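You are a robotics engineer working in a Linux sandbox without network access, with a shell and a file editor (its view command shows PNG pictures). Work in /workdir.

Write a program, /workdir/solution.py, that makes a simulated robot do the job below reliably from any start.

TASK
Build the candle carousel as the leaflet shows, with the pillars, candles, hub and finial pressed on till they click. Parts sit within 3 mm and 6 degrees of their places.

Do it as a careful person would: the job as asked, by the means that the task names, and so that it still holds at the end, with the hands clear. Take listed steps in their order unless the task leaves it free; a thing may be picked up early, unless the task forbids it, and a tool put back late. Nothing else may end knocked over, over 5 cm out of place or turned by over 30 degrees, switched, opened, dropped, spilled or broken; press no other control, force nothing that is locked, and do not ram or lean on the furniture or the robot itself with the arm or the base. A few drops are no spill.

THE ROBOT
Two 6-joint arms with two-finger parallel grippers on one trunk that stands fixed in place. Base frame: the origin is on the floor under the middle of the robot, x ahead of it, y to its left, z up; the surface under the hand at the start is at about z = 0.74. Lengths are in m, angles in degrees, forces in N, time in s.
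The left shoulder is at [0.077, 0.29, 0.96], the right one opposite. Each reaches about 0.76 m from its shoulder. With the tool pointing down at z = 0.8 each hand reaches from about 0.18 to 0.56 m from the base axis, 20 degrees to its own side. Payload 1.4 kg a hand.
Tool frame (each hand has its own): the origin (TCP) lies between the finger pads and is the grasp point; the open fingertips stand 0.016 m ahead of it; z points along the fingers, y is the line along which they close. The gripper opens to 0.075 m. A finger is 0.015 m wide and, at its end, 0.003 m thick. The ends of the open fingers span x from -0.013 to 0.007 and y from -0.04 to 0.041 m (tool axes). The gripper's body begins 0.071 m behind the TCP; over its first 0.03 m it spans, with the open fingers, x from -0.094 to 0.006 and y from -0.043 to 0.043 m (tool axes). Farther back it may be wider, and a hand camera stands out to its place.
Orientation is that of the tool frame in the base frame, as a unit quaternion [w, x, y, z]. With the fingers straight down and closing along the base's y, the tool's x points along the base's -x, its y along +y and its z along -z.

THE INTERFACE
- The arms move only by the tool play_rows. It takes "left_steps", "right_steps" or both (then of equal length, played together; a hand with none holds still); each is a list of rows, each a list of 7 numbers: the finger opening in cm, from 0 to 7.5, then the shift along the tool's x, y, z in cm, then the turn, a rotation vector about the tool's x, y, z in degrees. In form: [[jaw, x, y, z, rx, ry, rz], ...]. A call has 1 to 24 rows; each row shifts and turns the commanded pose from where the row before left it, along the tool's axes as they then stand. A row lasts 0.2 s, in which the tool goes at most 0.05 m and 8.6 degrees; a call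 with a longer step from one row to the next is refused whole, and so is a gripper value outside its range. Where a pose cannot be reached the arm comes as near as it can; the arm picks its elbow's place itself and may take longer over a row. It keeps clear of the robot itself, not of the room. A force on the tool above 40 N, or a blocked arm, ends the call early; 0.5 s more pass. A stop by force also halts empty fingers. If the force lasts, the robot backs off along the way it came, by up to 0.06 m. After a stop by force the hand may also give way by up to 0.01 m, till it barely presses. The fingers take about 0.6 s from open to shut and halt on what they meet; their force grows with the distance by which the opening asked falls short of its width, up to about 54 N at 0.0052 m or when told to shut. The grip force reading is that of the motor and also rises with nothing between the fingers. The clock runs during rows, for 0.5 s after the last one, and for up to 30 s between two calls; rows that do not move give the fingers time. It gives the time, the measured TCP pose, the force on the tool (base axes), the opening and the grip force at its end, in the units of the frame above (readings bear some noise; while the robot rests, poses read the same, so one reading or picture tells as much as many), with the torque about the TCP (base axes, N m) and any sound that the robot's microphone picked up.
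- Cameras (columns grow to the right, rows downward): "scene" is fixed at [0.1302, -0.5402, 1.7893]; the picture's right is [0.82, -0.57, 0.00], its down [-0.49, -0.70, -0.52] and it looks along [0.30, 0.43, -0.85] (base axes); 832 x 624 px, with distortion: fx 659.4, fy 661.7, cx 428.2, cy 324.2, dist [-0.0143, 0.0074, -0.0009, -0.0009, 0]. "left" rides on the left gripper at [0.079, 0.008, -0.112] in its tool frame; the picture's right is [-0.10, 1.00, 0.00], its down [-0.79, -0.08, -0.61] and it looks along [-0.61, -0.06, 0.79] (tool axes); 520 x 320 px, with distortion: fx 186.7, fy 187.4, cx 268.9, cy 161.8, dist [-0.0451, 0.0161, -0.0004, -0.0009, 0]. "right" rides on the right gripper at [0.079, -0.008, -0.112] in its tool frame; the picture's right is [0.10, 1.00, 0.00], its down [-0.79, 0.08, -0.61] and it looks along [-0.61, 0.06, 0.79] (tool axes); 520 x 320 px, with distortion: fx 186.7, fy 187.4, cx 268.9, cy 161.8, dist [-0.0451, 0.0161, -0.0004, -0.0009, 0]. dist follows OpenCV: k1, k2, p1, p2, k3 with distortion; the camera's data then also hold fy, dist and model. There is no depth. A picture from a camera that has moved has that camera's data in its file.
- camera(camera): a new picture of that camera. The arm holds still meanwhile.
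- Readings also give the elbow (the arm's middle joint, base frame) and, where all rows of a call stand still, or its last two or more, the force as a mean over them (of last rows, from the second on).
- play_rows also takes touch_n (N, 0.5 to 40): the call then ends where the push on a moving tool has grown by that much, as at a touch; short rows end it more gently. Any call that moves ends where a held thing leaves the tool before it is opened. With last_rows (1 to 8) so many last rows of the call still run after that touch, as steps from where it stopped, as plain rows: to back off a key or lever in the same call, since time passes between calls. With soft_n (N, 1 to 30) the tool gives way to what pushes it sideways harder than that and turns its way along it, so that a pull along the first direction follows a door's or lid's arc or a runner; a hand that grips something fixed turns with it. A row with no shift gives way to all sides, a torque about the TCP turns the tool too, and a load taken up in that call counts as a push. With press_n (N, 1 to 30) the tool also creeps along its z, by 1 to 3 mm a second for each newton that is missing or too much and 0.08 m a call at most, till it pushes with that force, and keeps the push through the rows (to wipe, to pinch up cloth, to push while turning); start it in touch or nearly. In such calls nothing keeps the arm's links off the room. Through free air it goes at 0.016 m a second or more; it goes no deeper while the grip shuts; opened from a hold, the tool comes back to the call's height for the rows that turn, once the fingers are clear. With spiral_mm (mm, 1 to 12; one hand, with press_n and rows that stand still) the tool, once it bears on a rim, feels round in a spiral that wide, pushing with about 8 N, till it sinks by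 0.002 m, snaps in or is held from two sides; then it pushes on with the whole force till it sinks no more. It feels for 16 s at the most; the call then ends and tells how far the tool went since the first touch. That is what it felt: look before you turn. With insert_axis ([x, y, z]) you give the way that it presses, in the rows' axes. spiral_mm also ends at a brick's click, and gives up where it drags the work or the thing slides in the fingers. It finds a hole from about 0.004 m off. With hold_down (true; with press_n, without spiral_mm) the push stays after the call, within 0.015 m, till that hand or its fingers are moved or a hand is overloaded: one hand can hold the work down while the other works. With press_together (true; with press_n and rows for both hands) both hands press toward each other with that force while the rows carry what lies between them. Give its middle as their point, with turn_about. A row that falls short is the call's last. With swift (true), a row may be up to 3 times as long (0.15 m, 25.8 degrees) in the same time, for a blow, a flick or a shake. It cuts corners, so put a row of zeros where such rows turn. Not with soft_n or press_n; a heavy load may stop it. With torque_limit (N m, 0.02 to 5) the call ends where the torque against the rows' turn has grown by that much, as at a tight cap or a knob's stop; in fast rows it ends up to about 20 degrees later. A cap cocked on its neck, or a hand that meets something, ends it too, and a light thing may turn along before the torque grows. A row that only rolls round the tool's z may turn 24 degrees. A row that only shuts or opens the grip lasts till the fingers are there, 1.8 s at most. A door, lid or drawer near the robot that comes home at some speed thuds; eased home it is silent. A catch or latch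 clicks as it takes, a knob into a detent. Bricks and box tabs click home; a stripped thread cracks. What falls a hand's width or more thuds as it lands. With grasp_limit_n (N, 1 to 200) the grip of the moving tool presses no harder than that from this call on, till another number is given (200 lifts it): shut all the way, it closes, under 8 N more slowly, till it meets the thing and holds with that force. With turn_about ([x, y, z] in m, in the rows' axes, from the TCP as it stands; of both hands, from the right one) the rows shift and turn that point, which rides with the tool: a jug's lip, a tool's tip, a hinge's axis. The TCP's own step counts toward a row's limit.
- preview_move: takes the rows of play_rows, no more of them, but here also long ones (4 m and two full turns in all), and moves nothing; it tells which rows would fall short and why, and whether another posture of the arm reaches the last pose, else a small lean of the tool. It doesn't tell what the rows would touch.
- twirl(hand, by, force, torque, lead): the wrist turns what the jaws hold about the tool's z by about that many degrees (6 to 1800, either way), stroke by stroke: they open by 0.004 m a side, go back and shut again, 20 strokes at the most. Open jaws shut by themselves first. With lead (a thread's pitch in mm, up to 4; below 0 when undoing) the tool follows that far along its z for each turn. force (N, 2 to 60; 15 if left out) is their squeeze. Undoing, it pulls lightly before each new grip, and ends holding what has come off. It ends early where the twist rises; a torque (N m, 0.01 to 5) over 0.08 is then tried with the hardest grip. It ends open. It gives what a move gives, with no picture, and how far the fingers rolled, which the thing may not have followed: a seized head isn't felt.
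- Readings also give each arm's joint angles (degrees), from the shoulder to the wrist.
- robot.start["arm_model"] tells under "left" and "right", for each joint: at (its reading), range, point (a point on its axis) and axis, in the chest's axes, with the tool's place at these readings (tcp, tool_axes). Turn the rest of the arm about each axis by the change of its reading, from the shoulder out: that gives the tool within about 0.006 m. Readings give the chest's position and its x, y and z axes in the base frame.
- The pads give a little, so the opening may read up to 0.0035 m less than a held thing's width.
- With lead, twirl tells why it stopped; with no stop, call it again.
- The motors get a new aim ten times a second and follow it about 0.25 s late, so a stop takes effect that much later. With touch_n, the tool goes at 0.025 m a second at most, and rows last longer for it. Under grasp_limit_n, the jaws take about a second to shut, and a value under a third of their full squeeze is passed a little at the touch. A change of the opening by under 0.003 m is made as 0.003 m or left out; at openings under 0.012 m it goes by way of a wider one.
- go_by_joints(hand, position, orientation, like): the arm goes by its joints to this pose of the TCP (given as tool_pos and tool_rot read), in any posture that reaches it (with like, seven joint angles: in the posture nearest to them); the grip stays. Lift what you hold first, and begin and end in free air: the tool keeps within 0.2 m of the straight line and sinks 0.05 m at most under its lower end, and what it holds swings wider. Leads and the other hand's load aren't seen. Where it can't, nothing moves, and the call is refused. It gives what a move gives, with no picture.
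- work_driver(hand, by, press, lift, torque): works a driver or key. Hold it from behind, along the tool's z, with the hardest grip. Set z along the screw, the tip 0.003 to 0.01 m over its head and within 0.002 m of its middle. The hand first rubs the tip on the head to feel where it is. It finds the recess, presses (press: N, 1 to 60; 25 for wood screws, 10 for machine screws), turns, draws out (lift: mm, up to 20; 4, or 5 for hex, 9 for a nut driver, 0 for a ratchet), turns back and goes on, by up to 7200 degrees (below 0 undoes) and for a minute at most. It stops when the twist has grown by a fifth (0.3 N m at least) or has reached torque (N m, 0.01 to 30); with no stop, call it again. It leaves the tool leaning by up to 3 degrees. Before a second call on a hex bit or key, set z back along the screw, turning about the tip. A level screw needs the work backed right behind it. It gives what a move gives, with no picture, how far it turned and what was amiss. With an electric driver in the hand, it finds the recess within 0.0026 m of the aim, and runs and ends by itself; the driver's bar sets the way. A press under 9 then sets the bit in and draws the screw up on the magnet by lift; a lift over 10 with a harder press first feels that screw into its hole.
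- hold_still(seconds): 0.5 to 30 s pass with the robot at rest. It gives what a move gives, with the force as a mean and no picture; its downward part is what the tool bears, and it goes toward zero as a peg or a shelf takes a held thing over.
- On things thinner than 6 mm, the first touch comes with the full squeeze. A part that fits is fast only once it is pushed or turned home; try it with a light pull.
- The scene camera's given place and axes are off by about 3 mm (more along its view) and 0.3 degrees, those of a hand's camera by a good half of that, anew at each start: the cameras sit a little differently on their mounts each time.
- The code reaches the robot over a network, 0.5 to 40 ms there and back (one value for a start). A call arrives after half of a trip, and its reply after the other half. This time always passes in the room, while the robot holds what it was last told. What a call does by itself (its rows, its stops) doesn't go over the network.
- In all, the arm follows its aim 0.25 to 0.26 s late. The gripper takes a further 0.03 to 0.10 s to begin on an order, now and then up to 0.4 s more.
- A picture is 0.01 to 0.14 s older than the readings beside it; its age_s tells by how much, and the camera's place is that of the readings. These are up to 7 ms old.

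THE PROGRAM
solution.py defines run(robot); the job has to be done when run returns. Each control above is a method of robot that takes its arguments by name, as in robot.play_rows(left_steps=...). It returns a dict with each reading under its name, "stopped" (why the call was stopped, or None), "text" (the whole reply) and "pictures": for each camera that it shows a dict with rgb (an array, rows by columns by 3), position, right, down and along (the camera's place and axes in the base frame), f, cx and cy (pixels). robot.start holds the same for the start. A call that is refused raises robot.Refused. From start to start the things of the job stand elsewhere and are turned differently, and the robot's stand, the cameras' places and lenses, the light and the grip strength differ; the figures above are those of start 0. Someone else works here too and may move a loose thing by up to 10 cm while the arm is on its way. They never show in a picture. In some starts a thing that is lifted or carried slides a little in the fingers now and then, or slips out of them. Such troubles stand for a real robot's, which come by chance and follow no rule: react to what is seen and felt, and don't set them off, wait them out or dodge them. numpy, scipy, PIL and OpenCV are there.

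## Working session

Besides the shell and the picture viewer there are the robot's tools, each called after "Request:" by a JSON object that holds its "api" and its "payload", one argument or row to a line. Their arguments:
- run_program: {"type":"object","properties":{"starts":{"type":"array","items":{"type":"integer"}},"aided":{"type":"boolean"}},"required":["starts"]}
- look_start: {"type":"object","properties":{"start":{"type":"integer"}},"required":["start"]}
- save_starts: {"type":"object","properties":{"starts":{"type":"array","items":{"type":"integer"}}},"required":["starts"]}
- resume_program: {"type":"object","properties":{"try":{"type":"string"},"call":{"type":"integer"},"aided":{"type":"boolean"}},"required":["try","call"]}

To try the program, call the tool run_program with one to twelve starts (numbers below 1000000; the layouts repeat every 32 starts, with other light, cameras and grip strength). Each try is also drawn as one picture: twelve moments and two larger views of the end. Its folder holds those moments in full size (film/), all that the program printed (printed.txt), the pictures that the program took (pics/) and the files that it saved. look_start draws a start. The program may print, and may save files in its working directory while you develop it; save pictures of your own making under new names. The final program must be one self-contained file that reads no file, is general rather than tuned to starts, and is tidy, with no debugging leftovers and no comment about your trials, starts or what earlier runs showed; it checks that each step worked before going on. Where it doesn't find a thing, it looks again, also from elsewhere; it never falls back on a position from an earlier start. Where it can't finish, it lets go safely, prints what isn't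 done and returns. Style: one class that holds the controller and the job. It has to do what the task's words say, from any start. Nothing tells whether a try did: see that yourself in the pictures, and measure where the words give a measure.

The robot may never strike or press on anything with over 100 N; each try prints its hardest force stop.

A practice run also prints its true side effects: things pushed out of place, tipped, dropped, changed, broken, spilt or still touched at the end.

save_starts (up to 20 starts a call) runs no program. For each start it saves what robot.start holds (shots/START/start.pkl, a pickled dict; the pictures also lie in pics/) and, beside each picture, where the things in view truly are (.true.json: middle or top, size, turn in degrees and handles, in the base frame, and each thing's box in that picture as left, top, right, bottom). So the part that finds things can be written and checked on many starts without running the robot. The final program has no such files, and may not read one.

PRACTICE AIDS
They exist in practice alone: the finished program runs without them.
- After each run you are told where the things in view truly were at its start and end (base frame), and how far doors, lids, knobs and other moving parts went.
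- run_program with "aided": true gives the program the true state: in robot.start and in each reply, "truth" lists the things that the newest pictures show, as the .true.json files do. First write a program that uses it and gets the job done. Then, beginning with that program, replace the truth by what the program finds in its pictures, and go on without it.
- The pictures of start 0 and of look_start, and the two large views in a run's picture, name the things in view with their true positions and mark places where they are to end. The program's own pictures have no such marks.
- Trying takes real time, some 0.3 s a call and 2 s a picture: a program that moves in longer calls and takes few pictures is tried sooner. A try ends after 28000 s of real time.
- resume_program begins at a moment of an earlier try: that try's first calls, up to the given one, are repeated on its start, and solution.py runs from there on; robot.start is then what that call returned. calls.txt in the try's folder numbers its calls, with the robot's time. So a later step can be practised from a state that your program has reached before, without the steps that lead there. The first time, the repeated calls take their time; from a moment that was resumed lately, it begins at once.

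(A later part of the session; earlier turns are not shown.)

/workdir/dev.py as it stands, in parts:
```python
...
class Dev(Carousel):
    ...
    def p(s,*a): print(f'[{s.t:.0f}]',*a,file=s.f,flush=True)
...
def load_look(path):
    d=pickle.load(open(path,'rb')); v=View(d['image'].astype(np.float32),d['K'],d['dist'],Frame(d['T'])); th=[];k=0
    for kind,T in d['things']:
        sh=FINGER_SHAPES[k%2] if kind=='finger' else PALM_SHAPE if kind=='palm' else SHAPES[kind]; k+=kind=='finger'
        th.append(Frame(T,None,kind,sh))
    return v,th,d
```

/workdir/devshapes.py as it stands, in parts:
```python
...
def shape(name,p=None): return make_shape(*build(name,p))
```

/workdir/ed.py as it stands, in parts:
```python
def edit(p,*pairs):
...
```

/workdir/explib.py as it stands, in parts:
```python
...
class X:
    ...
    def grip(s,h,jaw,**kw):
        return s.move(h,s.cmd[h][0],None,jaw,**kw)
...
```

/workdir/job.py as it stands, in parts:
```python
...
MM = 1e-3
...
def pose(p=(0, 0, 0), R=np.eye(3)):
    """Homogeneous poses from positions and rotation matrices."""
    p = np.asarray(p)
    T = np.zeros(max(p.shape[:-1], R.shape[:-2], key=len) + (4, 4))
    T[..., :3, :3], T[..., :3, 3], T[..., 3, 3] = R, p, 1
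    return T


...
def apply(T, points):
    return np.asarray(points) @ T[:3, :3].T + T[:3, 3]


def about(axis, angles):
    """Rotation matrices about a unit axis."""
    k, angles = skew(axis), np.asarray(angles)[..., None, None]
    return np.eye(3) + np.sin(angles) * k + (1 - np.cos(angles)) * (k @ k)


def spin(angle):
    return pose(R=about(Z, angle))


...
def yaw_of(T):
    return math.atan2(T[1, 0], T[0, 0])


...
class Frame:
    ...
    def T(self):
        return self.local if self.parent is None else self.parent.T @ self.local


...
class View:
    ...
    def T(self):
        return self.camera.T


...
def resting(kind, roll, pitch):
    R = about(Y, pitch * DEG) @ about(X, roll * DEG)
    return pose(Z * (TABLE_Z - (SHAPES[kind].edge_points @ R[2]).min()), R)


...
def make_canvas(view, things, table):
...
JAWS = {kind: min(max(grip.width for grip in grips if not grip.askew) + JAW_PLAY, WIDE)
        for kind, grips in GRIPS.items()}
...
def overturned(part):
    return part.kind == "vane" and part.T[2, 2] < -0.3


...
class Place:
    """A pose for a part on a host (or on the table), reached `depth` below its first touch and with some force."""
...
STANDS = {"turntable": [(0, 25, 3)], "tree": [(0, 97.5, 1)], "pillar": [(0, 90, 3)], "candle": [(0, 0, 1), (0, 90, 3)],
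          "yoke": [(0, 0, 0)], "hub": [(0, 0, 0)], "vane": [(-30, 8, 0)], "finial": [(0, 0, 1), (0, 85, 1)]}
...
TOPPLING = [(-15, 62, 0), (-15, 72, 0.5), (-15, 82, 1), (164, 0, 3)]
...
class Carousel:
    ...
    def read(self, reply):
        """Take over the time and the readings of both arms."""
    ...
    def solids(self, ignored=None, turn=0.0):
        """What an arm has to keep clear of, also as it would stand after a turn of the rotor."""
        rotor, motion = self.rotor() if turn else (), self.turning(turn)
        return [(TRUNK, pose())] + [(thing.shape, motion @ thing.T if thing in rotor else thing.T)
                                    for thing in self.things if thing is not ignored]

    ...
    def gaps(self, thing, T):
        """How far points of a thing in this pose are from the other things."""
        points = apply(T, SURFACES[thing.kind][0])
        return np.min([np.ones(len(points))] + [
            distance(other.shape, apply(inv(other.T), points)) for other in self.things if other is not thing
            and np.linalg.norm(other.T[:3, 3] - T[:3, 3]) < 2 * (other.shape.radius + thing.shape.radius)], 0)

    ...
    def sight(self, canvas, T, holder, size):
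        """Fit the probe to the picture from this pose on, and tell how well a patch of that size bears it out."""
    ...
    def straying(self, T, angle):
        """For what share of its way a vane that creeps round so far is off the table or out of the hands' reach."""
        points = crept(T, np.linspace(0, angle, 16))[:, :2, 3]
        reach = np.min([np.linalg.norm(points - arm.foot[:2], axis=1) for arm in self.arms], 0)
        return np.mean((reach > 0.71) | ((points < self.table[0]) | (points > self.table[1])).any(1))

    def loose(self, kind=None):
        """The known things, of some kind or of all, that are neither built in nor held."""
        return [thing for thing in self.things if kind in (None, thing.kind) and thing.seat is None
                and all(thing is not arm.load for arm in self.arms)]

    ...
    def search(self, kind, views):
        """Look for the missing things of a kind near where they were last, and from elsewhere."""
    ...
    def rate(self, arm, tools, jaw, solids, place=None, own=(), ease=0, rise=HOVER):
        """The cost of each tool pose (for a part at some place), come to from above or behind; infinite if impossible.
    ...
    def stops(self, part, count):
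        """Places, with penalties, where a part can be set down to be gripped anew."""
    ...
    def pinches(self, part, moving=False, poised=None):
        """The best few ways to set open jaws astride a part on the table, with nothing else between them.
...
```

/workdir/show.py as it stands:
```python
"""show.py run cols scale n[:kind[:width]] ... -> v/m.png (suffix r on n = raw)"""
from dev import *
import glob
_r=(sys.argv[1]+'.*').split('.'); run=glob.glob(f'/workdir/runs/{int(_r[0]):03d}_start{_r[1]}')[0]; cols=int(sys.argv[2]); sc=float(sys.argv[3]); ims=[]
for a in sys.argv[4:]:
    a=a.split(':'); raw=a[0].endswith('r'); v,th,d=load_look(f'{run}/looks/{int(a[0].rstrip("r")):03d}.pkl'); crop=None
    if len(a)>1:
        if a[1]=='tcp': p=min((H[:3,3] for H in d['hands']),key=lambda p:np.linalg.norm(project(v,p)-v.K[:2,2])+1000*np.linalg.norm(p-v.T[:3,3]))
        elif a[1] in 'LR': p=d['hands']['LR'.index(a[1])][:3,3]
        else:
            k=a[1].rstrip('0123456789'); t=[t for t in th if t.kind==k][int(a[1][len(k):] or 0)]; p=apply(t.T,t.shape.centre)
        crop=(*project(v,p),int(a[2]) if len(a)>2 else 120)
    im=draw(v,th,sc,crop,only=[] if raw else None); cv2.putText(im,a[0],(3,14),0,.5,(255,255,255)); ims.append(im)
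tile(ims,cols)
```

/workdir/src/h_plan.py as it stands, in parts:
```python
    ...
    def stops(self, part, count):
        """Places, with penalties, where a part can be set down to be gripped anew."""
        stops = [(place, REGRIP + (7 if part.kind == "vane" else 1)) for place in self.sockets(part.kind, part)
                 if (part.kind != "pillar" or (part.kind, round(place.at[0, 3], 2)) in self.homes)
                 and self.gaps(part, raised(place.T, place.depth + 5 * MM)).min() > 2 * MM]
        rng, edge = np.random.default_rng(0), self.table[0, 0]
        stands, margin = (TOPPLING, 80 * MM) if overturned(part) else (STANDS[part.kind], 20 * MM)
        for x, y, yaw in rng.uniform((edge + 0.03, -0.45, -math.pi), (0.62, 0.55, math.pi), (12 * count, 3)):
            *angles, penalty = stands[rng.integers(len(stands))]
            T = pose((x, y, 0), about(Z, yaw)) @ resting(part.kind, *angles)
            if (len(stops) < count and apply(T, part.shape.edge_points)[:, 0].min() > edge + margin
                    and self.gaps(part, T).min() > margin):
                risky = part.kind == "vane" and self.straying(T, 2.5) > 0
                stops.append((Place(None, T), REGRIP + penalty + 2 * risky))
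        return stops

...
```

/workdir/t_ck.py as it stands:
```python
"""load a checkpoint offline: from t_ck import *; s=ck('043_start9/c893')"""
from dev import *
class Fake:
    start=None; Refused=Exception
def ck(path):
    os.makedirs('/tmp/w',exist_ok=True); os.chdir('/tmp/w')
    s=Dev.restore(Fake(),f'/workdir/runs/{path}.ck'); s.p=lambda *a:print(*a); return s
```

Request:
{"api": "run_program", "payload": {
  "starts": [2],
  "aided": true
}}

```text
start 2: the program ran to its end; ended at 58 s after 25 calls; force stops 0; side effects: none; picture: runs/060_start2/film.png
truly, at the start (base frame, m): carousel base middle [0.484, 0.085, 0.756], turned -93.0 degrees; turntable middle [0.371, -0.399, 0.83], turned 169.0 degrees; fir tree middle [0.481, -0.083, 0.771], turned -109.0 degrees; fir tree middle [0.296, -0.286, 0.771], turned 3.0 degrees; fir tree middle [0.267, -0.195, 0.771], turned 130.0 degrees; three-armed yoke middle [0.623, -0.345, 0.752], turned -58.0 degrees; vane middle [0.365, 0.554, 0.747], turned -17.0 degrees; vane middle [0.371, 0.385, 0.767], turned -3.0 degrees; vane middle [0.367, 0.31, 0.767], turned -3.0 degrees; vane middle [0.598, 0.54, 0.747], turned 75.0 degrees; vane middle [0.601, 0.296, 0.747], turned -146.0 degrees; vane middle [0.59, 0.387, 0.747], turned -134.0 degrees; pillar middle [0.423, -0.078, 0.825], turned -90.0 degrees; candle middle [0.368, -0.078, 0.783], turned -90.0 degrees; pillar middle [0.423, -0.13, 0.825], turned -90.0 degrees; candle middle [0.368, -0.13, 0.783], turned -90.0 degrees
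truly, at the end (base frame, m): carousel base middle [0.484, 0.085, 0.756], turned -93.0 degrees; turntable middle [0.371, -0.399, 0.83], turned 169.0 degrees; fir tree middle [0.481, -0.083, 0.771], turned -109.0 degrees; fir tree middle [0.296, -0.286, 0.771], turned 3.0 degrees; fir tree middle [0.267, -0.195, 0.771], turned 130.0 degrees; three-armed yoke middle [0.623, -0.345, 0.752], turned -58.0 degrees; vane middle [0.361, 0.515, 0.747], turned 12.0 degrees; vane middle [0.371, 0.385, 0.767], turned -3.0 degrees; vane middle [0.367, 0.31, 0.767], turned -3.0 degrees; vane middle [0.598, 0.54, 0.747], turned 75.0 degrees; vane middle [0.579, 0.32, 0.747], turned -121.0 degrees; vane middle [0.59, 0.387, 0.747], turned -134.0 degrees; pillar middle [0.423, -0.078, 0.825], turned -90.0 degrees; candle middle [0.368, -0.078, 0.783], turned -90.0 degrees; pillar middle [0.423, -0.13, 0.825], turned -90.0 degrees; candle middle [0.368, -0.13, 0.783], turned -90.0 degrees
```

```bash
cd /workdir; grep "FLIP\|NOW\|TROUBLE\|noplan\|close:\|MOVE\|RELEASED\|heard\|shut" runs/060_start2/log.txt | cut -c1-200 | tail -70
```

```text
[58]    FLIP UP 0 [314.2 503.3 751.5] [ 1.   0.2 -0.1] 12
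[58]    noplan
[58]    FLIP UP 1 [314.2 503.3 751.5] [ 1.   0.2 -0.1] 12
[58]    noplan
[58]    FLIP UP 2 [314.2 503.3 751.5] [ 1.   0.2 -0.1] 12
[58]    noplan
[58]    FLIP UP 3 [314.2 503.3 751.5] [ 1.   0.2 -0.1] 12
[58]    noplan
```

```bash
cd /workdir; export OMP_NUM_THREADS=1; cat > t_y.py <<'E'
from t_ck import *
import job
s=ck('060_start2/x')
job.overturned=lambda p:p.kind=='vane'; job.TOPPLING=[(165,p,p/15) for p in (62,72,82)]
vane=min(s.loose('vane'),key=lambda v:v.T[0,3]-v.T[1,3])
ms=s.pinches(vane); st=s.stops(vane,60); print(len(st),[p.host is None for p,_ in st].count(True))
st=[x for x in st if x[0].host is None]
print([(round(x.cost,1),x.hold[:3,2].round(2).tolist()) for x in ms][:3],[(p.T[:2,3]/MM).round().tolist() for p,_ in st])
print([int(np.isfinite(s.rate(x.arm,np.array([p.T for p,_ in st])@x.grip.becomes.hold,JAWS['vane'],s.solids(vane),ease=1)).sum()) for x in ms])
E
python3 t_y.py
```

```text
31 17
[(np.float64(5.3), [0.73, 0.16, -0.67]), (np.float64(5.5), [0.82, 0.02, -0.58]), (np.float64(5.6), [0.82, -0.01, -0.57])] [[582.0, -223.0], [606.0, -81.0], [618.0, -134.0], [585.0, -108.0], [617.0, -185.0], [574.0, -134.0], [599.0, -98.0], [588.0, -154.0], [568.0, -159.0], [602.0, -138.0], [564.0, -163.0], [617.0, -205.0], [609.0, -184.0], [595.0, -126.0], [602.0, -85.0], [588.0, -93.0], [581.0, -107.0]]
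[0, 0, 0, 0, 0, 0, 0, 0, 0, 0, 0, 0]
```

```bash
cd /workdir; export OMP_NUM_THREADS=1; python3 - <<'E'
from ed import edit
edit('h_plan.py',(("        stands, margin = ","                stops.append((Place(None, T)"),'''        stands = TOPPLING if overturned(part) else STANDS[part.kind]
        for x, y, yaw in rng.uniform((edge + 0.03, -0.45, -math.pi), (0.62, 0.55, math.pi), (12 * count, 3)):
            *angles, penalty = stands[rng.integers(len(stands))]
            T = lying = pose((x, y, 0), about(Z, yaw)) @ resting(part.kind, *angles)
            if stands is TOPPLING and angles[1]:
                lying = pose((x, y, 0), about(Z, yaw)) @ pose(-80 * MM * X) @ resting("vane", -30, 8)
            if (len(stops) < count and apply(lying, part.shape.edge_points)[:, 0].min() > edge + 0.02
                    and self.gaps(part, lying).min() > 20 * MM):
                risky = part.kind == "vane" and self.straying(lying, 2.5) > 0
'''))
E
python3 build.py; python3 t_y.py | cut -c1-300
```

```text
60 46
[(np.float64(5.3), [0.73, 0.16, -0.67]), (np.float64(5.5), [0.82, 0.02, -0.58]), (np.float64(5.6), [0.82, -0.01, -0.57])] [[582.0, -223.0], [549.0, -219.0], [581.0, -224.0], [606.0, -81.0], [618.0, -134.0], [571.0, -203.0], [470.0, -444.0], [516.0, -156.0], [600.0, -251.0], [465.0, -438.0], [585.0, 
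[1, 1, 1, 1, 1, 1, 1, 1, 1, 1, 1, 1]
```

Request:
{"api": "run_program", "payload": {
  "starts": [2],
  "aided": true
}}

```text
start 2: the program ran to its end; ended at 320 s after 138 calls; force stops 0; side effects: none; picture: runs/061_start2/film.png
truly, at the start (base frame, m): carousel base middle [0.484, 0.085, 0.756], turned -93.0 degrees; turntable middle [0.371, -0.399, 0.83], turned 169.0 degrees; fir tree middle [0.481, -0.083, 0.771], turned -109.0 degrees; fir tree middle [0.296, -0.286, 0.771], turned 3.0 degrees; fir tree middle [0.267, -0.195, 0.771], turned 130.0 degrees; three-armed yoke middle [0.623, -0.345, 0.752], turned -58.0 degrees; vane middle [0.365, 0.554, 0.747], turned -17.0 degrees; vane middle [0.371, 0.385, 0.767], turned -3.0 degrees; vane middle [0.367, 0.31, 0.767], turned -3.0 degrees; vane middle [0.598, 0.54, 0.747], turned 75.0 degrees; vane middle [0.601, 0.296, 0.747], turned -146.0 degrees; vane middle [0.59, 0.387, 0.747], turned -134.0 degrees; pillar middle [0.423, -0.078, 0.825], turned -90.0 degrees; candle middle [0.368, -0.078, 0.783], turned -90.0 degrees; pillar middle [0.423, -0.13, 0.825], turned -90.0 degrees; candle middle [0.368, -0.13, 0.783], turned -90.0 degrees
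truly, at the end (base frame, m): carousel base middle [0.484, 0.085, 0.756], turned -93.0 degrees; turntable middle [0.371, -0.399, 0.83], turned 169.0 degrees; fir tree middle [0.481, -0.083, 0.771], turned -109.0 degrees; fir tree middle [0.296, -0.286, 0.771], turned 3.0 degrees; fir tree middle [0.267, -0.195, 0.771], turned 130.0 degrees; three-armed yoke middle [0.623, -0.345, 0.752], turned -58.0 degrees; vane middle [0.516, 0.302, 0.767], turned -3.0 degrees; vane middle [0.37, 0.385, 0.767], turned -3.0 degrees; vane middle [0.366, 0.311, 0.767], turned -3.0 degrees; vane middle [0.382, 0.583, 0.749], turned -39.0 degrees; vane middle [0.579, 0.32, 0.747], turned -121.0 degrees; vane middle [0.59, 0.387, 0.747], turned -134.0 degrees; pillar middle [0.423, -0.078, 0.825], turned -90.0 degrees; candle middle [0.368, -0.078, 0.783], turned -90.0 degrees; pillar middle [0.423, -0.13, 0.825], turned -90.0 degrees; candle middle [0.368, -0.13, 0.783], turned -90.0 degrees
```

```bash
cd /workdir; grep "FLIP\|NOW\|TROUBLE\|noplan\|close:\|MOVE\|RELEASED\|heard\|shut" runs/061_start2/log.txt | cut -c1-200 | tail -70
```

```text
[59]    FLIP UP 0 [314.7 502.9 752.8] [ 1.   0.2 -0.2] 12
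[59]    MOVE vane left cost 16.0 from [314.7 502.9 752.8] to table [416.9 537.7 849. ] grip [22.   0.   5.4] [ 0.7  0.2 -0.7] askew turns 0.026 [0.2 0.9 0.4]
[97]    shut 9.0 0.0 [-1.  -1.1  5.1]
[98]    TROUBLE there is no place for the vane
[112]    TROUBLE there is no place for the vane
[148]    RELEASED vane 0.81/31 [ 0.3 -0.1  0.6] tilt 1.4
[148]    NOW True [467.5 304.5 764.9] z [0.02, -0.0, 1.0]
[148]    noplan
[148]    NOW True [467.5 304.4 764.9] z [0.02, -0.0, 1.0]
[148]    noplan
[148]    NOW True [467.5 304.4 764.9] z [0.02, -0.0, 1.0]
[148]    noplan
[148]    NOW True [467.5 304.3 764.9] z [0.02, -0.0, 1.0]
[148]    noplan
[148]    FLIP UP 1 [590.2 489.4 751.3] [ 0.3  1.  -0.1] 12
[148]    MOVE vane left cost 13.8 from [590.2 489.4 751.3] to table [416.9 537.7 849. ] grip [22.   0.   5.4] [ 0.7  0.3 -0.6] askew turns 0.075 [-0.   0.9  0.5]
[182]    shut 9.0 0.0 [-0.6 -1.4  1.4]
[188]    TROUBLE the jaws do not seem to hold the vane
[188]    NOW True [584.3 490.8 752.6] z [-0.45, 0.25, 0.86]
[201]    close: upright [-0.45, 0.25, 0.86]
[201]    FLIP UP 2 [585.3 489.6 753. ] [ 0.3  1.  -0.1] 12
[201]    MOVE vane left cost 13.6 from [585.3 489.6 753. ] to table [416.9 537.7 849. ] grip [22.   0.   5.4] [ 0.8  0.3 -0.6] askew turns 0.075 [0.  0.9 0.5]
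[222]    shut 12.9 0.0 [-1.8 -0.6  4. ]
[233]  play l 1 {'firm': True} at [408.9 541.1 832.9] w 26.5 heard: thud
[235]    RELEASED vane 0.00/75 [0. 0. 0.] tilt 0.0
[235]    NOW True [313.9 579.2 749.3] z [0.46, 0.3, 0.84]
[251]    close: upright [0.45, 0.3, 0.84]
[251]    FLIP UP 3 [313.8 579.2 750. ] [ 0.7 -0.7 -0.1] 12
[251]    MOVE vane left cost 14.3 from [313.8 579.2 750. ] to table [416.9 537.7 849. ] grip [22.   0.   5.4] [ 0.7  0.5 -0.5] askew turns 0.075 [-0.3  0.8  0.5]
[279]    shut 12.9 0.0 [-2.4 -3.1  1.8]
[294]  play l 4  at [391.  558.6 852.1] w 26.9 heard: thud
[294]    RELEASED vane 0.02/75 [-0.   1.   0.3] tilt 0.3
[294]    NOW True [341.2 610.5 752.4] z [0.4, 0.33, 0.85]
[315]    close: upright [0.39, 0.32, 0.86]
```

```bash
cd /workdir; export OMP_NUM_THREADS=1; grep "LOOK" runs/061_start2/log.txt | tail -12 | cut -c1-60; n=$(grep "LOOK" runs/061_start2/log.txt | grep "^\[251\|^\[315\|^\[294.*left\|^\[182\|^\[18[3-8].*left" | awk '{print $3}' | uniq | tr '\n' ' '); echo $n; python3 show.py 61.2 2 1.3 $n
```

```text
[228] LOOK 35 scene moved [ 0.1 -0.2  0.1  0.   0.   0. ] 0.
[235] LOOK 36 left moved [ 0.7 -1.  -0.1  0.  -0.3 -0.1] 0.4
[235] LOOK 37 scene moved [ 0.1 -0.1  0.1  0.   0.   0. ] 0.
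[251] LOOK 38 left moved [-0.7  0.3 -0.5 -0.   0.1 -0.1] 0.2
[266] LOOK 39 left moved [ 0.2 -0.4  0.3 -0.4 -0.1 -0.1] 0.6
[271] LOOK 40 left moved [-0.1  0.2 -0.  -0.2 -0.2  0.1] 0.6
[280] LOOK 41 left moved [-0.   0.1 -0.3 -0.1  0.2 -0. ] 0.6
[287] LOOK 42 left moved [ 0.1  0.9  0.1  0.  -0.3  0.1] 0.3
[287] LOOK 43 scene moved [ 0.2 -0.1  0.1  0.   0.   0. ] 0.
[294] LOOK 44 left moved [ 0.4 -0.8 -0.1  0.  -0.1 -0.1] 0.4
[294] LOOK 45 scene moved [ 0.2 -0.1  0.1  0.   0.  -0. ] 0.
[315] LOOK 46 left moved [ 0.  -0.8 -0.6 -0.2  0.1  0.2] 0.6
27 38 44 46
```

View /workdir/v/m.png

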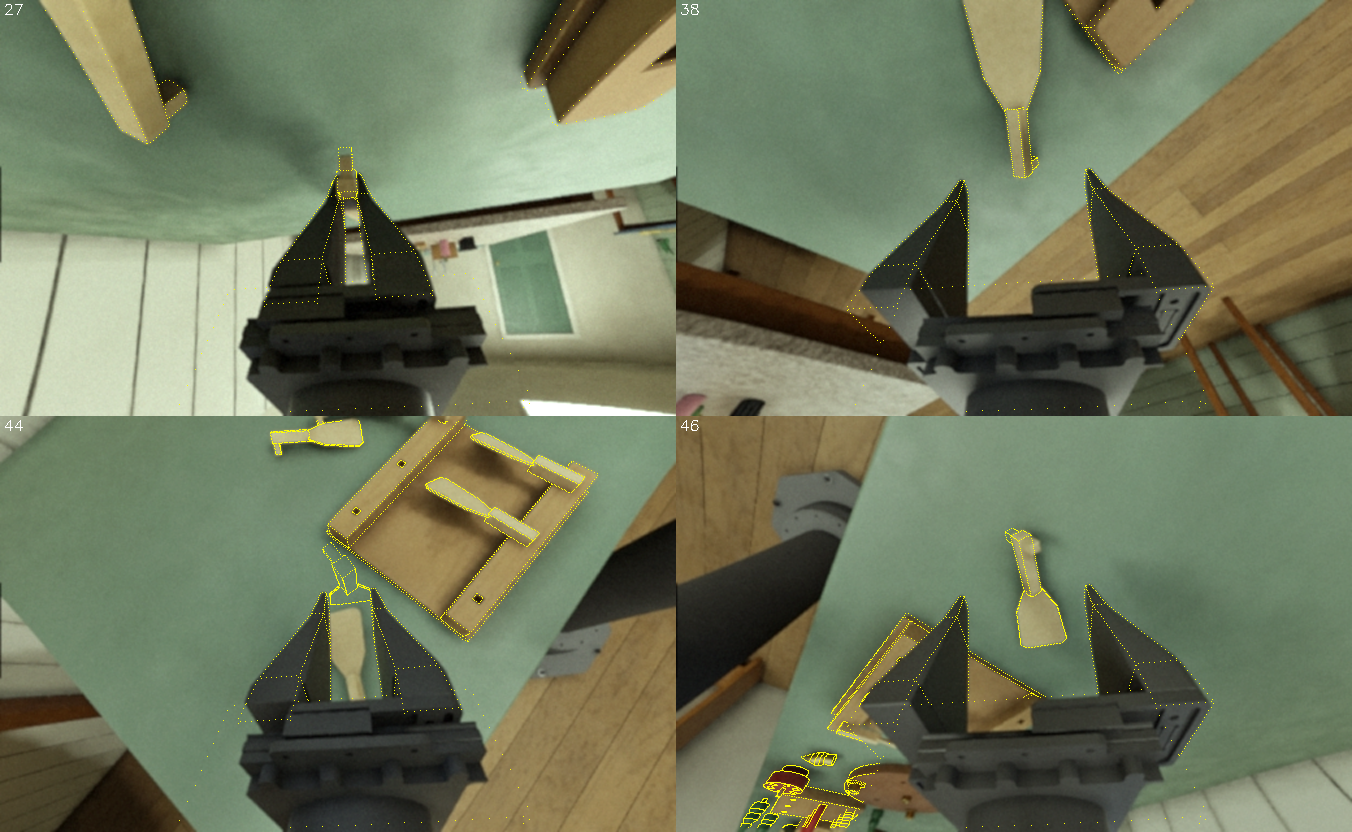

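```bash
cd /workdir; export OMP_NUM_THREADS=1; cat > t_y.py <<'E'
from t_ck import *
s=ck('061_start2/x'); s.fallen.add('vane'); s.p=lambda *a:None
cases=[('061_start2',46),('061_start2',38),('061_start2',39),('061_start2',40),('057_start105',31),('057_start105',23)]
import glob,re
for d in ('052_start66','052_start68','053_start30','055_start25'):
    L=open(f'/workdir/runs/{d}/log.txt').read().split('\n'); n=None
    for l in L:
        m=re.search(r'LOOK (\d+)',l)
        if m: n=int(m.group(1))
        if 'confirm vane' in l: cases.append((d,n))
for d,n in cases:
    v,th,dd=load_look(f'/workdir/runs/{d}/looks/{n:03d}.pkl')
    tcp=min(dd['hands'],key=lambda H:np.linalg.norm(H[:3,3]-v.T[:3,3]))
    vane=min((t for t in th if t.kind=='vane'),key=lambda t:np.linalg.norm(t.T[:3,3]-apply(tcp,0.05*Z)))
    if vane.T[2,3]>0.758: continue
    s.things=[t for t in th if t is not vane and t.kind not in('finger','palm')]; s.robot_parts=[t for t in th if t.kind in('finger','palm')]
    canvas=make_canvas(v,s.things+s.robot_parts,s.table); s.probe.kind,s.probe.shape='vane',SHAPES['vane']
    out=[]
    for rest in [(-30,8),(164,0),(134,0),(150,3)]:
        T=spin(yaw_of(vane.T))@resting('vane',*rest); c=vane.shape.centre
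        T[:2,3]+=(apply(vane.T,c)-apply(T,c))[:2]
        r=s.sight(canvas,T,None,0); out.append('%s %.2f/%.0f m%.0f z%.2f'%(rest,r.share,r.hits,r.merit,s.probe.T[2,2]))
    print(d,n,' | '.join(out))
E
python3 t_y.py
```

```text
061_start2 46 (-30, 8) 1.11/103 m2477 z0.86 | (164, 0) 0.85/80 m1223 z-0.95 | (134, 0) 0.84/88 m1293 z-0.70 | (150, 3) 1.22/120 m2964 z-0.86
061_start2 38 (-30, 8) 1.06/103 m5410 z0.86 | (164, 0) 0.94/96 m4064 z-0.91 | (134, 0) 0.95/127 m4136 z-0.81 | (150, 3) 0.93/97 m3945 z-0.86
061_start2 39 (-30, 8) 1.14/68 m1018 z0.85 | (164, 0) 0.26/29 m26 z-0.99 | (134, 0) 0.45/29 m126 z-0.76 | (150, 3) 0.82/49 m344 z-0.86
061_start2 40 (-30, 8) 1.10/66 m1183 z0.86 | (164, 0) 0.28/25 m32 z-0.97 | (134, 0) 0.34/29 m78 z-0.69 | (150, 3) 0.61/40 m201 z-0.86
057_start105 31 (-30, 8) 1.11/112 m2095 z0.86 | (164, 0) 0.77/83 m809 z-0.96 | (134, 0) 0.61/71 m451 z-0.70 | (150, 3) 1.00/108 m1464 z-0.86
057_start105 23 (-30, 8) 1.08/73 m1073 z0.86 | (164, 0) 0.20/19 m14 z-0.96 | (134, 0) 0.22/21 m19 z-0.69 | (150, 3) 0.40/36 m94 z-0.86
052_start66 146 (-30, 8) 1.07/126 m4855 z0.86 | (164, 0) 0.71/79 m1594 z-0.95 | (134, 0) 0.51/42 m865 z-0.70 | (150, 3) 0.97/118 m3699 z-0.86
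052_start66 181 (-30, 8) 0.89/59 m580 z0.86 | (164, 0) 0.50/39 m152 z-0.96 | (134, 0) 0.27/23 m37 z-0.70 | (150, 3) 0.69/47 m320 z-0.86
052_start66 195 (-30, 8) 1.18/76 m1243 z0.86 | (164, 0) 0.63/39 m310 z-0.91 | (134, 0) 0.39/31 m74 z-0.70 | (150, 3) 0.99/59 m780 z-0.87
052_start66 209 (-30, 8) 1.07/135 m4891 z0.86 | (164, 0) 0.71/79 m1648 z-0.95 | (134, 0) 0.61/59 m1356 z-0.69 | (150, 3) 0.95/122 m3534 z-0.86
052_start68 13 (-30, 8) 1.05/50 m706 z0.86 | (164, 0) 0.00/0 m0 z-0.96 | (134, 0) 0.38/25 m60 z-0.69 | (150, 3) 0.34/24 m46 z-0.86
052_start68 18 (-30, 8) 0.45/26 m56 z0.85 | (164, 0) 0.00/0 m0 z-0.96 | (134, 0) 0.00/0 m0 z-0.69 | (150, 3) 0.00/0 m0 z-0.86
052_start68 21 (-30, 8) 1.13/53 m763 z0.86 | (164, 0) 0.68/38 m240 z-0.87 | (134, 0) 0.00/0 m0 z-0.60 | (150, 3) 0.63/35 m220 z-0.86
052_start68 167 (-30, 8) 0.41/48 m391 z0.86 | (164, 0) 0.62/58 m1124 z-0.98 | (134, 0) 0.35/45 m277 z-0.82 | (150, 3) 0.40/48 m423 z-0.90
052_start68 178 (-30, 8) 0.93/57 m630 z0.85 | (164, 0) 0.36/26 m71 z-0.96 | (134, 0) 0.35/31 m47 z-0.70 | (150, 3) 0.71/43 m324 z-0.86
052_start68 200 (-30, 8) 1.13/78 m1167 z0.86 | (164, 0) 0.65/50 m310 z-0.96 | (134, 0) 0.35/28 m60 z-0.69 | (150, 3) 0.90/59 m683 z-0.86
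052_start68 208 (-30, 8) 1.11/77 m1108 z0.86 | (164, 0) 0.66/52 m330 z-0.96 | (134, 0) 0.40/35 m87 z-0.69 | (150, 3) 0.76/49 m471 z-0.86
052_start68 216 (-30, 8) 1.09/69 m1058 z0.85 | (164, 0) 0.64/47 m323 z-0.96 | (134, 0) 0.42/34 m102 z-0.69 | (150, 3) 0.85/60 m596 z-0.85
052_start68 224 (-30, 8) 1.11/76 m1132 z0.86 | (164, 0) 0.63/49 m291 z-0.96 | (134, 0) 0.37/34 m86 z-0.70 | (150, 3) 0.91/58 m710 z-0.86
052_start68 232 (-30, 8) 1.09/72 m1101 z0.86 | (164, 0) 0.58/43 m253 z-0.96 | (134, 0) 0.36/29 m90 z-0.70 | (150, 3) 0.86/54 m626 z-0.86
052_start68 240 (-30, 8) 1.08/71 m1063 z0.86 | (164, 0) 0.55/44 m209 z-0.96 | (134, 0) 0.36/32 m77 z-0.70 | (150, 3) 0.88/56 m647 z-0.86
052_start68 248 (-30, 8) 1.09/73 m1087 z0.86 | (164, 0) 0.58/45 m248 z-0.96 | (134, 0) 0.34/29 m73 z-0.70 | (150, 3) 0.91/57 m683 z-0.86
052_start68 275 (-30, 8) 1.12/76 m974 z0.86 | (164, 0) 0.54/39 m181 z-0.96 | (134, 0) 0.43/34 m121 z-0.70 | (150, 3) 0.72/56 m367 z-0.87
053_start30 150 (-30, 8) 1.30/165 m5882 z0.86 | (164, 0) 1.00/113 m3246 z-0.96 | (134, 0) 1.02/125 m3304 z-0.71 | (150, 3) 1.21/147 m4760 z-0.86
053_start30 158 (-30, 8) 1.15/168 m5462 z0.86 | (164, 0) 0.82/120 m2589 z-0.95 | (134, 0) 0.63/82 m1440 z-0.70 | (150, 3) 1.04/166 m4401 z-0.86
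053_start30 166 (-30, 8) 1.15/129 m4873 z0.86 | (164, 0) 0.60/48 m978 z-0.96 | (134, 0) 0.27/23 m137 z-0.70 | (150, 3) 0.82/84 m2207 z-0.86
053_start30 174 (-30, 8) 1.17/61 m852 z0.86 | (164, 0) 0.47/24 m121 z-0.96 | (134, 0) 0.27/21 m15 z-0.70 | (150, 3) 0.79/36 m348 z-0.86
053_start30 182 (-30, 8) 1.20/114 m2775 z0.85 | (164, 0) 0.78/72 m1039 z-0.96 | (134, 0) 0.67/72 m665 z-0.70 | (150, 3) 1.08/104 m2014 z-0.86
053_start30 201 (-30, 8) 1.09/119 m4266 z0.85 | (164, 0) 0.61/46 m986 z-0.96 | (134, 0) 0.42/23 m470 z-0.70 | (150, 3) 0.81/82 m2055 z-0.86
053_start30 218 (-30, 8) 1.20/68 m994 z0.86 | (164, 0) 0.75/50 m337 z-0.88 | (134, 0) 0.31/22 m35 z-0.64 | (150, 3) 0.67/49 m247 z-0.86
053_start30 232 (-30, 8) 1.08/120 m4364 z0.86 | (164, 0) 0.59/46 m912 z-0.96 | (134, 0) 0.41/24 m439 z-0.69 | (150, 3) 0.82/83 m2185 z-0.86
```

```bash
cd /workdir && ls && wc -l src/*.py && cat dev.py | head -80 && grep -n "OVERTURNS\|TOPPLING\|overturned" src/*.py
```

```text
RESUME
__pycache__
build.py
calib0.pkl
calib1.pkl
collect.py
colours.py
data
dev.py
devshapes.py
ed.py
exp.py
exp_drag.py
exp_flip.py
exp_pinch.py
exp_press.py
exp_trunk.py
exp_walk.py
explib.py
final.py
final_v56.py
finalize.py
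job.py
kin.py
lg.sh
mkworld.py
mock.py
mont.py
moves.py
old
params.json
pics
play.pkl
pops.py
probe.pkl
probe2.pkl
prof.py
rect.py
runs
shapefit.py
shots
show.py
slide_cases
sol_dev.py
solution.py
src
src_v46
src_v49
src_v50
src_v52
src_v53
src_v55
src_v56
start0
t3.py
t4.py
t5.py
t6.py
t7.py
t8.py
t9.py
t_a.py
t_at.py
t_b.py
t_ck.py
t_cov.py
t_det.py
t_dn.py
t_drag.py
t_dz.py
t_far.py
t_fr.py
t_goal.py
t_h.py
t_k.py
t_mock.py
t_pf.py
t_pick.py
t_pick2.py
t_pl.py
t_plan.py
t_press.py
t_rep.py
t_risk.py
t_rod.py
t_rp.py
t_rt.py
t_slide.py
t_tab.py
t_tq.py
t_trunk.py
t_view.py
t_walk.py
t_walk2.py
t_walk3.py
t_walk4.py
t_walk5.py
t_why.py
t_x.py
t_y.py
topview.py
trunk.pkl
v
world0.pkl
    97 src/a2_kinematics.py
   122 src/a_geometry.py
    54 src/b2_parts.py
   158 src/b_shapes.py
   121 src/c_camera.py
   193 src/d2_detect.py
   154 src/d_fit.py
   182 src/e2_grips.py
   146 src/e_body.py
   349 src/f_control.py
   253 src/g_find.py
   249 src/h_plan.py
   550 src/i_job.py
  2628 total
"""development helpers: logging subclass, overlays"""
import sys,os,time,pickle; sys.path.insert(0,'/workdir')
from job import *
np.set_printoptions(precision=1,suppress=True,linewidth=190)
def draw(view,things,scale=2,crop=None,only=None,col=(0,255,255)):
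    im=cv2.resize(np.clip(view.image[...,::-1],0,255).astype(np.uint8),None,fx=scale,fy=scale,interpolation=cv2.INTER_CUBIC)
    eye=view.T[:3,3]; solids=[(t.shape,t.T) for t in things]
    for t,(sh,T) in zip(things,solids):
        if only is not None and t not in only: continue
        p,_=outline_points(sh,apply(inv(T),eye)); p=apply(T,p)
        uv=project(view,p); ok=in_picture(view,uv)
        if not ok.any(): continue
        p=p[ok];uv=uv[ok]
        dep=cast(solids,eye,unit(p-eye))[0]
        for u in uv[dep>np.linalg.norm(p-eye,axis=1)-1e-3]:
            x,y=np.round((u+0.5)*scale-0.5).astype(int); im[y:y+1+(scale>4),x:x+1+(scale>4)]=col
    if crop is not None:
        x,y,w=crop; pad=int(w*scale)+2
        im=cv2.copyMakeBorder(im,pad,pad,pad,pad,0); x0=int((np.clip(x,0,view.image.shape[1])-w/2)*scale)+pad;y0=int((np.clip(y,0,view.image.shape[0])-w/2)*scale)+pad
        im=im[y0:y0+int(w*scale),x0:x0+int(w*scale)]
    return im
def tile(ims,cols,out='/workdir/v/m.png'):
    h=max(i.shape[0] for i in ims);w=max(i.shape[1] for i in ims);rows=(len(ims)+cols-1)//cols
    M=np.zeros((rows*h,cols*w,3),np.uint8)
    for k,i in enumerate(ims): M[k//cols*h:k//cols*h+i.shape[0],k%cols*w:k%cols*w+i.shape[1]]=i
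    cv2.imwrite(out,M)
def extra(r):
    std=('t:','left_','right_','chest','left joints','right joints')
    return ' | '.join(l for l in r['text'].split('\n') if l and not l.startswith(std) and (not l.startswith('stops so') or r['stopped']))
def mm(d): return np.r_[d[:3]/MM,d[3:]/DEG]
class Counted:
    def __init__(s,r): s.r=r; s.calls=0; s.start=r.start; s.Refused=r.Refused; s.spent=0
    def __getattr__(s,n):
        f=getattr(s.r,n)
        def g(*a,**k):
            s.calls+=1; t=time.time()
            try:
                s.last=f(*a,**k); return s.last
            finally: s.spent+=time.time()-t
        return g
class _P(pickle.Pickler):
    def persistent_id(s,o):
        if isinstance(o,Shape):
            for k,v in _shapes().items():
                if v is o: return k
class _U(pickle.Unpickler):
    def persistent_load(s,k): return _shapes()[k]
def _shapes(): return {**SHAPES,'f0':FINGER_SHAPES[0],'f1':FINGER_SHAPES[1],'palm':PALM_SHAPE}
class Halt(Exception): pass
MAXTROUBLE,MAXREAL,STOPAT=36,4200,('tree',)
class Dev(Carousel):
    def checkpoint(s,name):
        d={k:v for k,v in s.__dict__.items() if k not in('robot','f','last','survey','tried')}; d['tried']=[]; d['calls']=s.robot.calls
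        _P(open(f'{name}.ck','wb')).dump(d); s.p('CHECKPOINT',name,'call',s.robot.calls,'real %.0f robot %.0f'%(time.time()-s.t0,s.robot.spent))
    @classmethod
    def restore(c,robot,path):
        s=c.__new__(c); s.__dict__.update(_U(open(path,'rb')).load()); s.robot=Counted(robot); s.robot.calls=s.calls; s.troubles=0; s.__dict__.setdefault('setbacks',0)
        if 'pressings' not in s.__dict__:
            s.pressings={t:(.1 if t.kind=='pillar' else 1.5) for t in s.kit if t.seat}
            for k,(h,ps,dp,f) in SEATS.items():
                for p,at in zip(s.seats[k],ps): p.at,p.depth,p.force=at,dp,f; p.__dict__.pop('clicks',None)
        s.__dict__.setdefault('snaps',s.__dict__.get('clicks',0)); s.__dict__.setdefault('pops',0); s.__dict__.setdefault('served',set()); s.__dict__.setdefault('patience',15)
        for a in s.arms: a.force=np.zeros(3)
        s.__dict__.setdefault('casts',dict.fromkeys(('scene','left','right'),np.array([115.,130,106])))
        for k,v in dict(surveyed=True,inspected=False,time=0,restless=set(),homes=set(),attempt=pose(),failures=[]).items(): s.__dict__.setdefault(k,v)
        for k,(h,ps,dp,f) in SEATS.items():
            for p,at in zip(s.seats[k],ps): p.at,p.depth,p.force=at,dp,f
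        s.f=open('log.txt','w'); s.t0=time.time(); os.makedirs('looks',exist_ok=True)
        seen=set()
        def walk(o):
            if id(o) in seen: return
            seen.add(id(o))
            if isinstance(o,Frame) and len(o.rows): o.error=s.state[o.rows[0]:o.rows[-1]+1]
            if isinstance(o,(list,tuple,set)): [walk(x) for x in o]
            elif isinstance(o,dict): [walk(x) for x in list(o.values())+list(o)]
            elif hasattr(o,'__dataclass_fields__') and not isinstance(o,Shape): [walk(x) for x in vars(o).values()]
        walk([v for k,v in s.__dict__.items() if k not in('robot','f')])
        if int(os.path.basename(os.path.dirname(path))[:3])<27:
            for a in s.arms:
                for j in ((0,5) if a.name=='left' else (4,)):
src/d2_detect.py:40:OVERTURNS = {"vane": [(164, 0), (134, 0)]}
src/e2_grips.py:95:def overturned(part):
src/e2_grips.py:159:# Stood on its blade, an overturned vane topples right side up; else it may at least be laid down another way round.
src/e2_grips.py:160:TOPPLING = [(-15, 62, 0), (-15, 72, 0.5), (-15, 82, 1), (164, 0, 3)]
src/g_find.py:87:        rests += OVERTURNS.get(kind, []) * (kind in self.fallen and canvas.view.camera is not self.scene)
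src/h_plan.py:87:        stands = TOPPLING if overturned(part) else STANDS[part.kind]
src/h_plan.py:91:            if stands is TOPPLING and angles[1]:
src/h_plan.py:214:        handles = np.array(HANDLES[part.kind][:1 if moving or overturned(part) else None])
src/h_plan.py:223:            awry += 8 * overturned(part) * (1 - tools[..., :3, 2] @ part.T[:3, 0])
```

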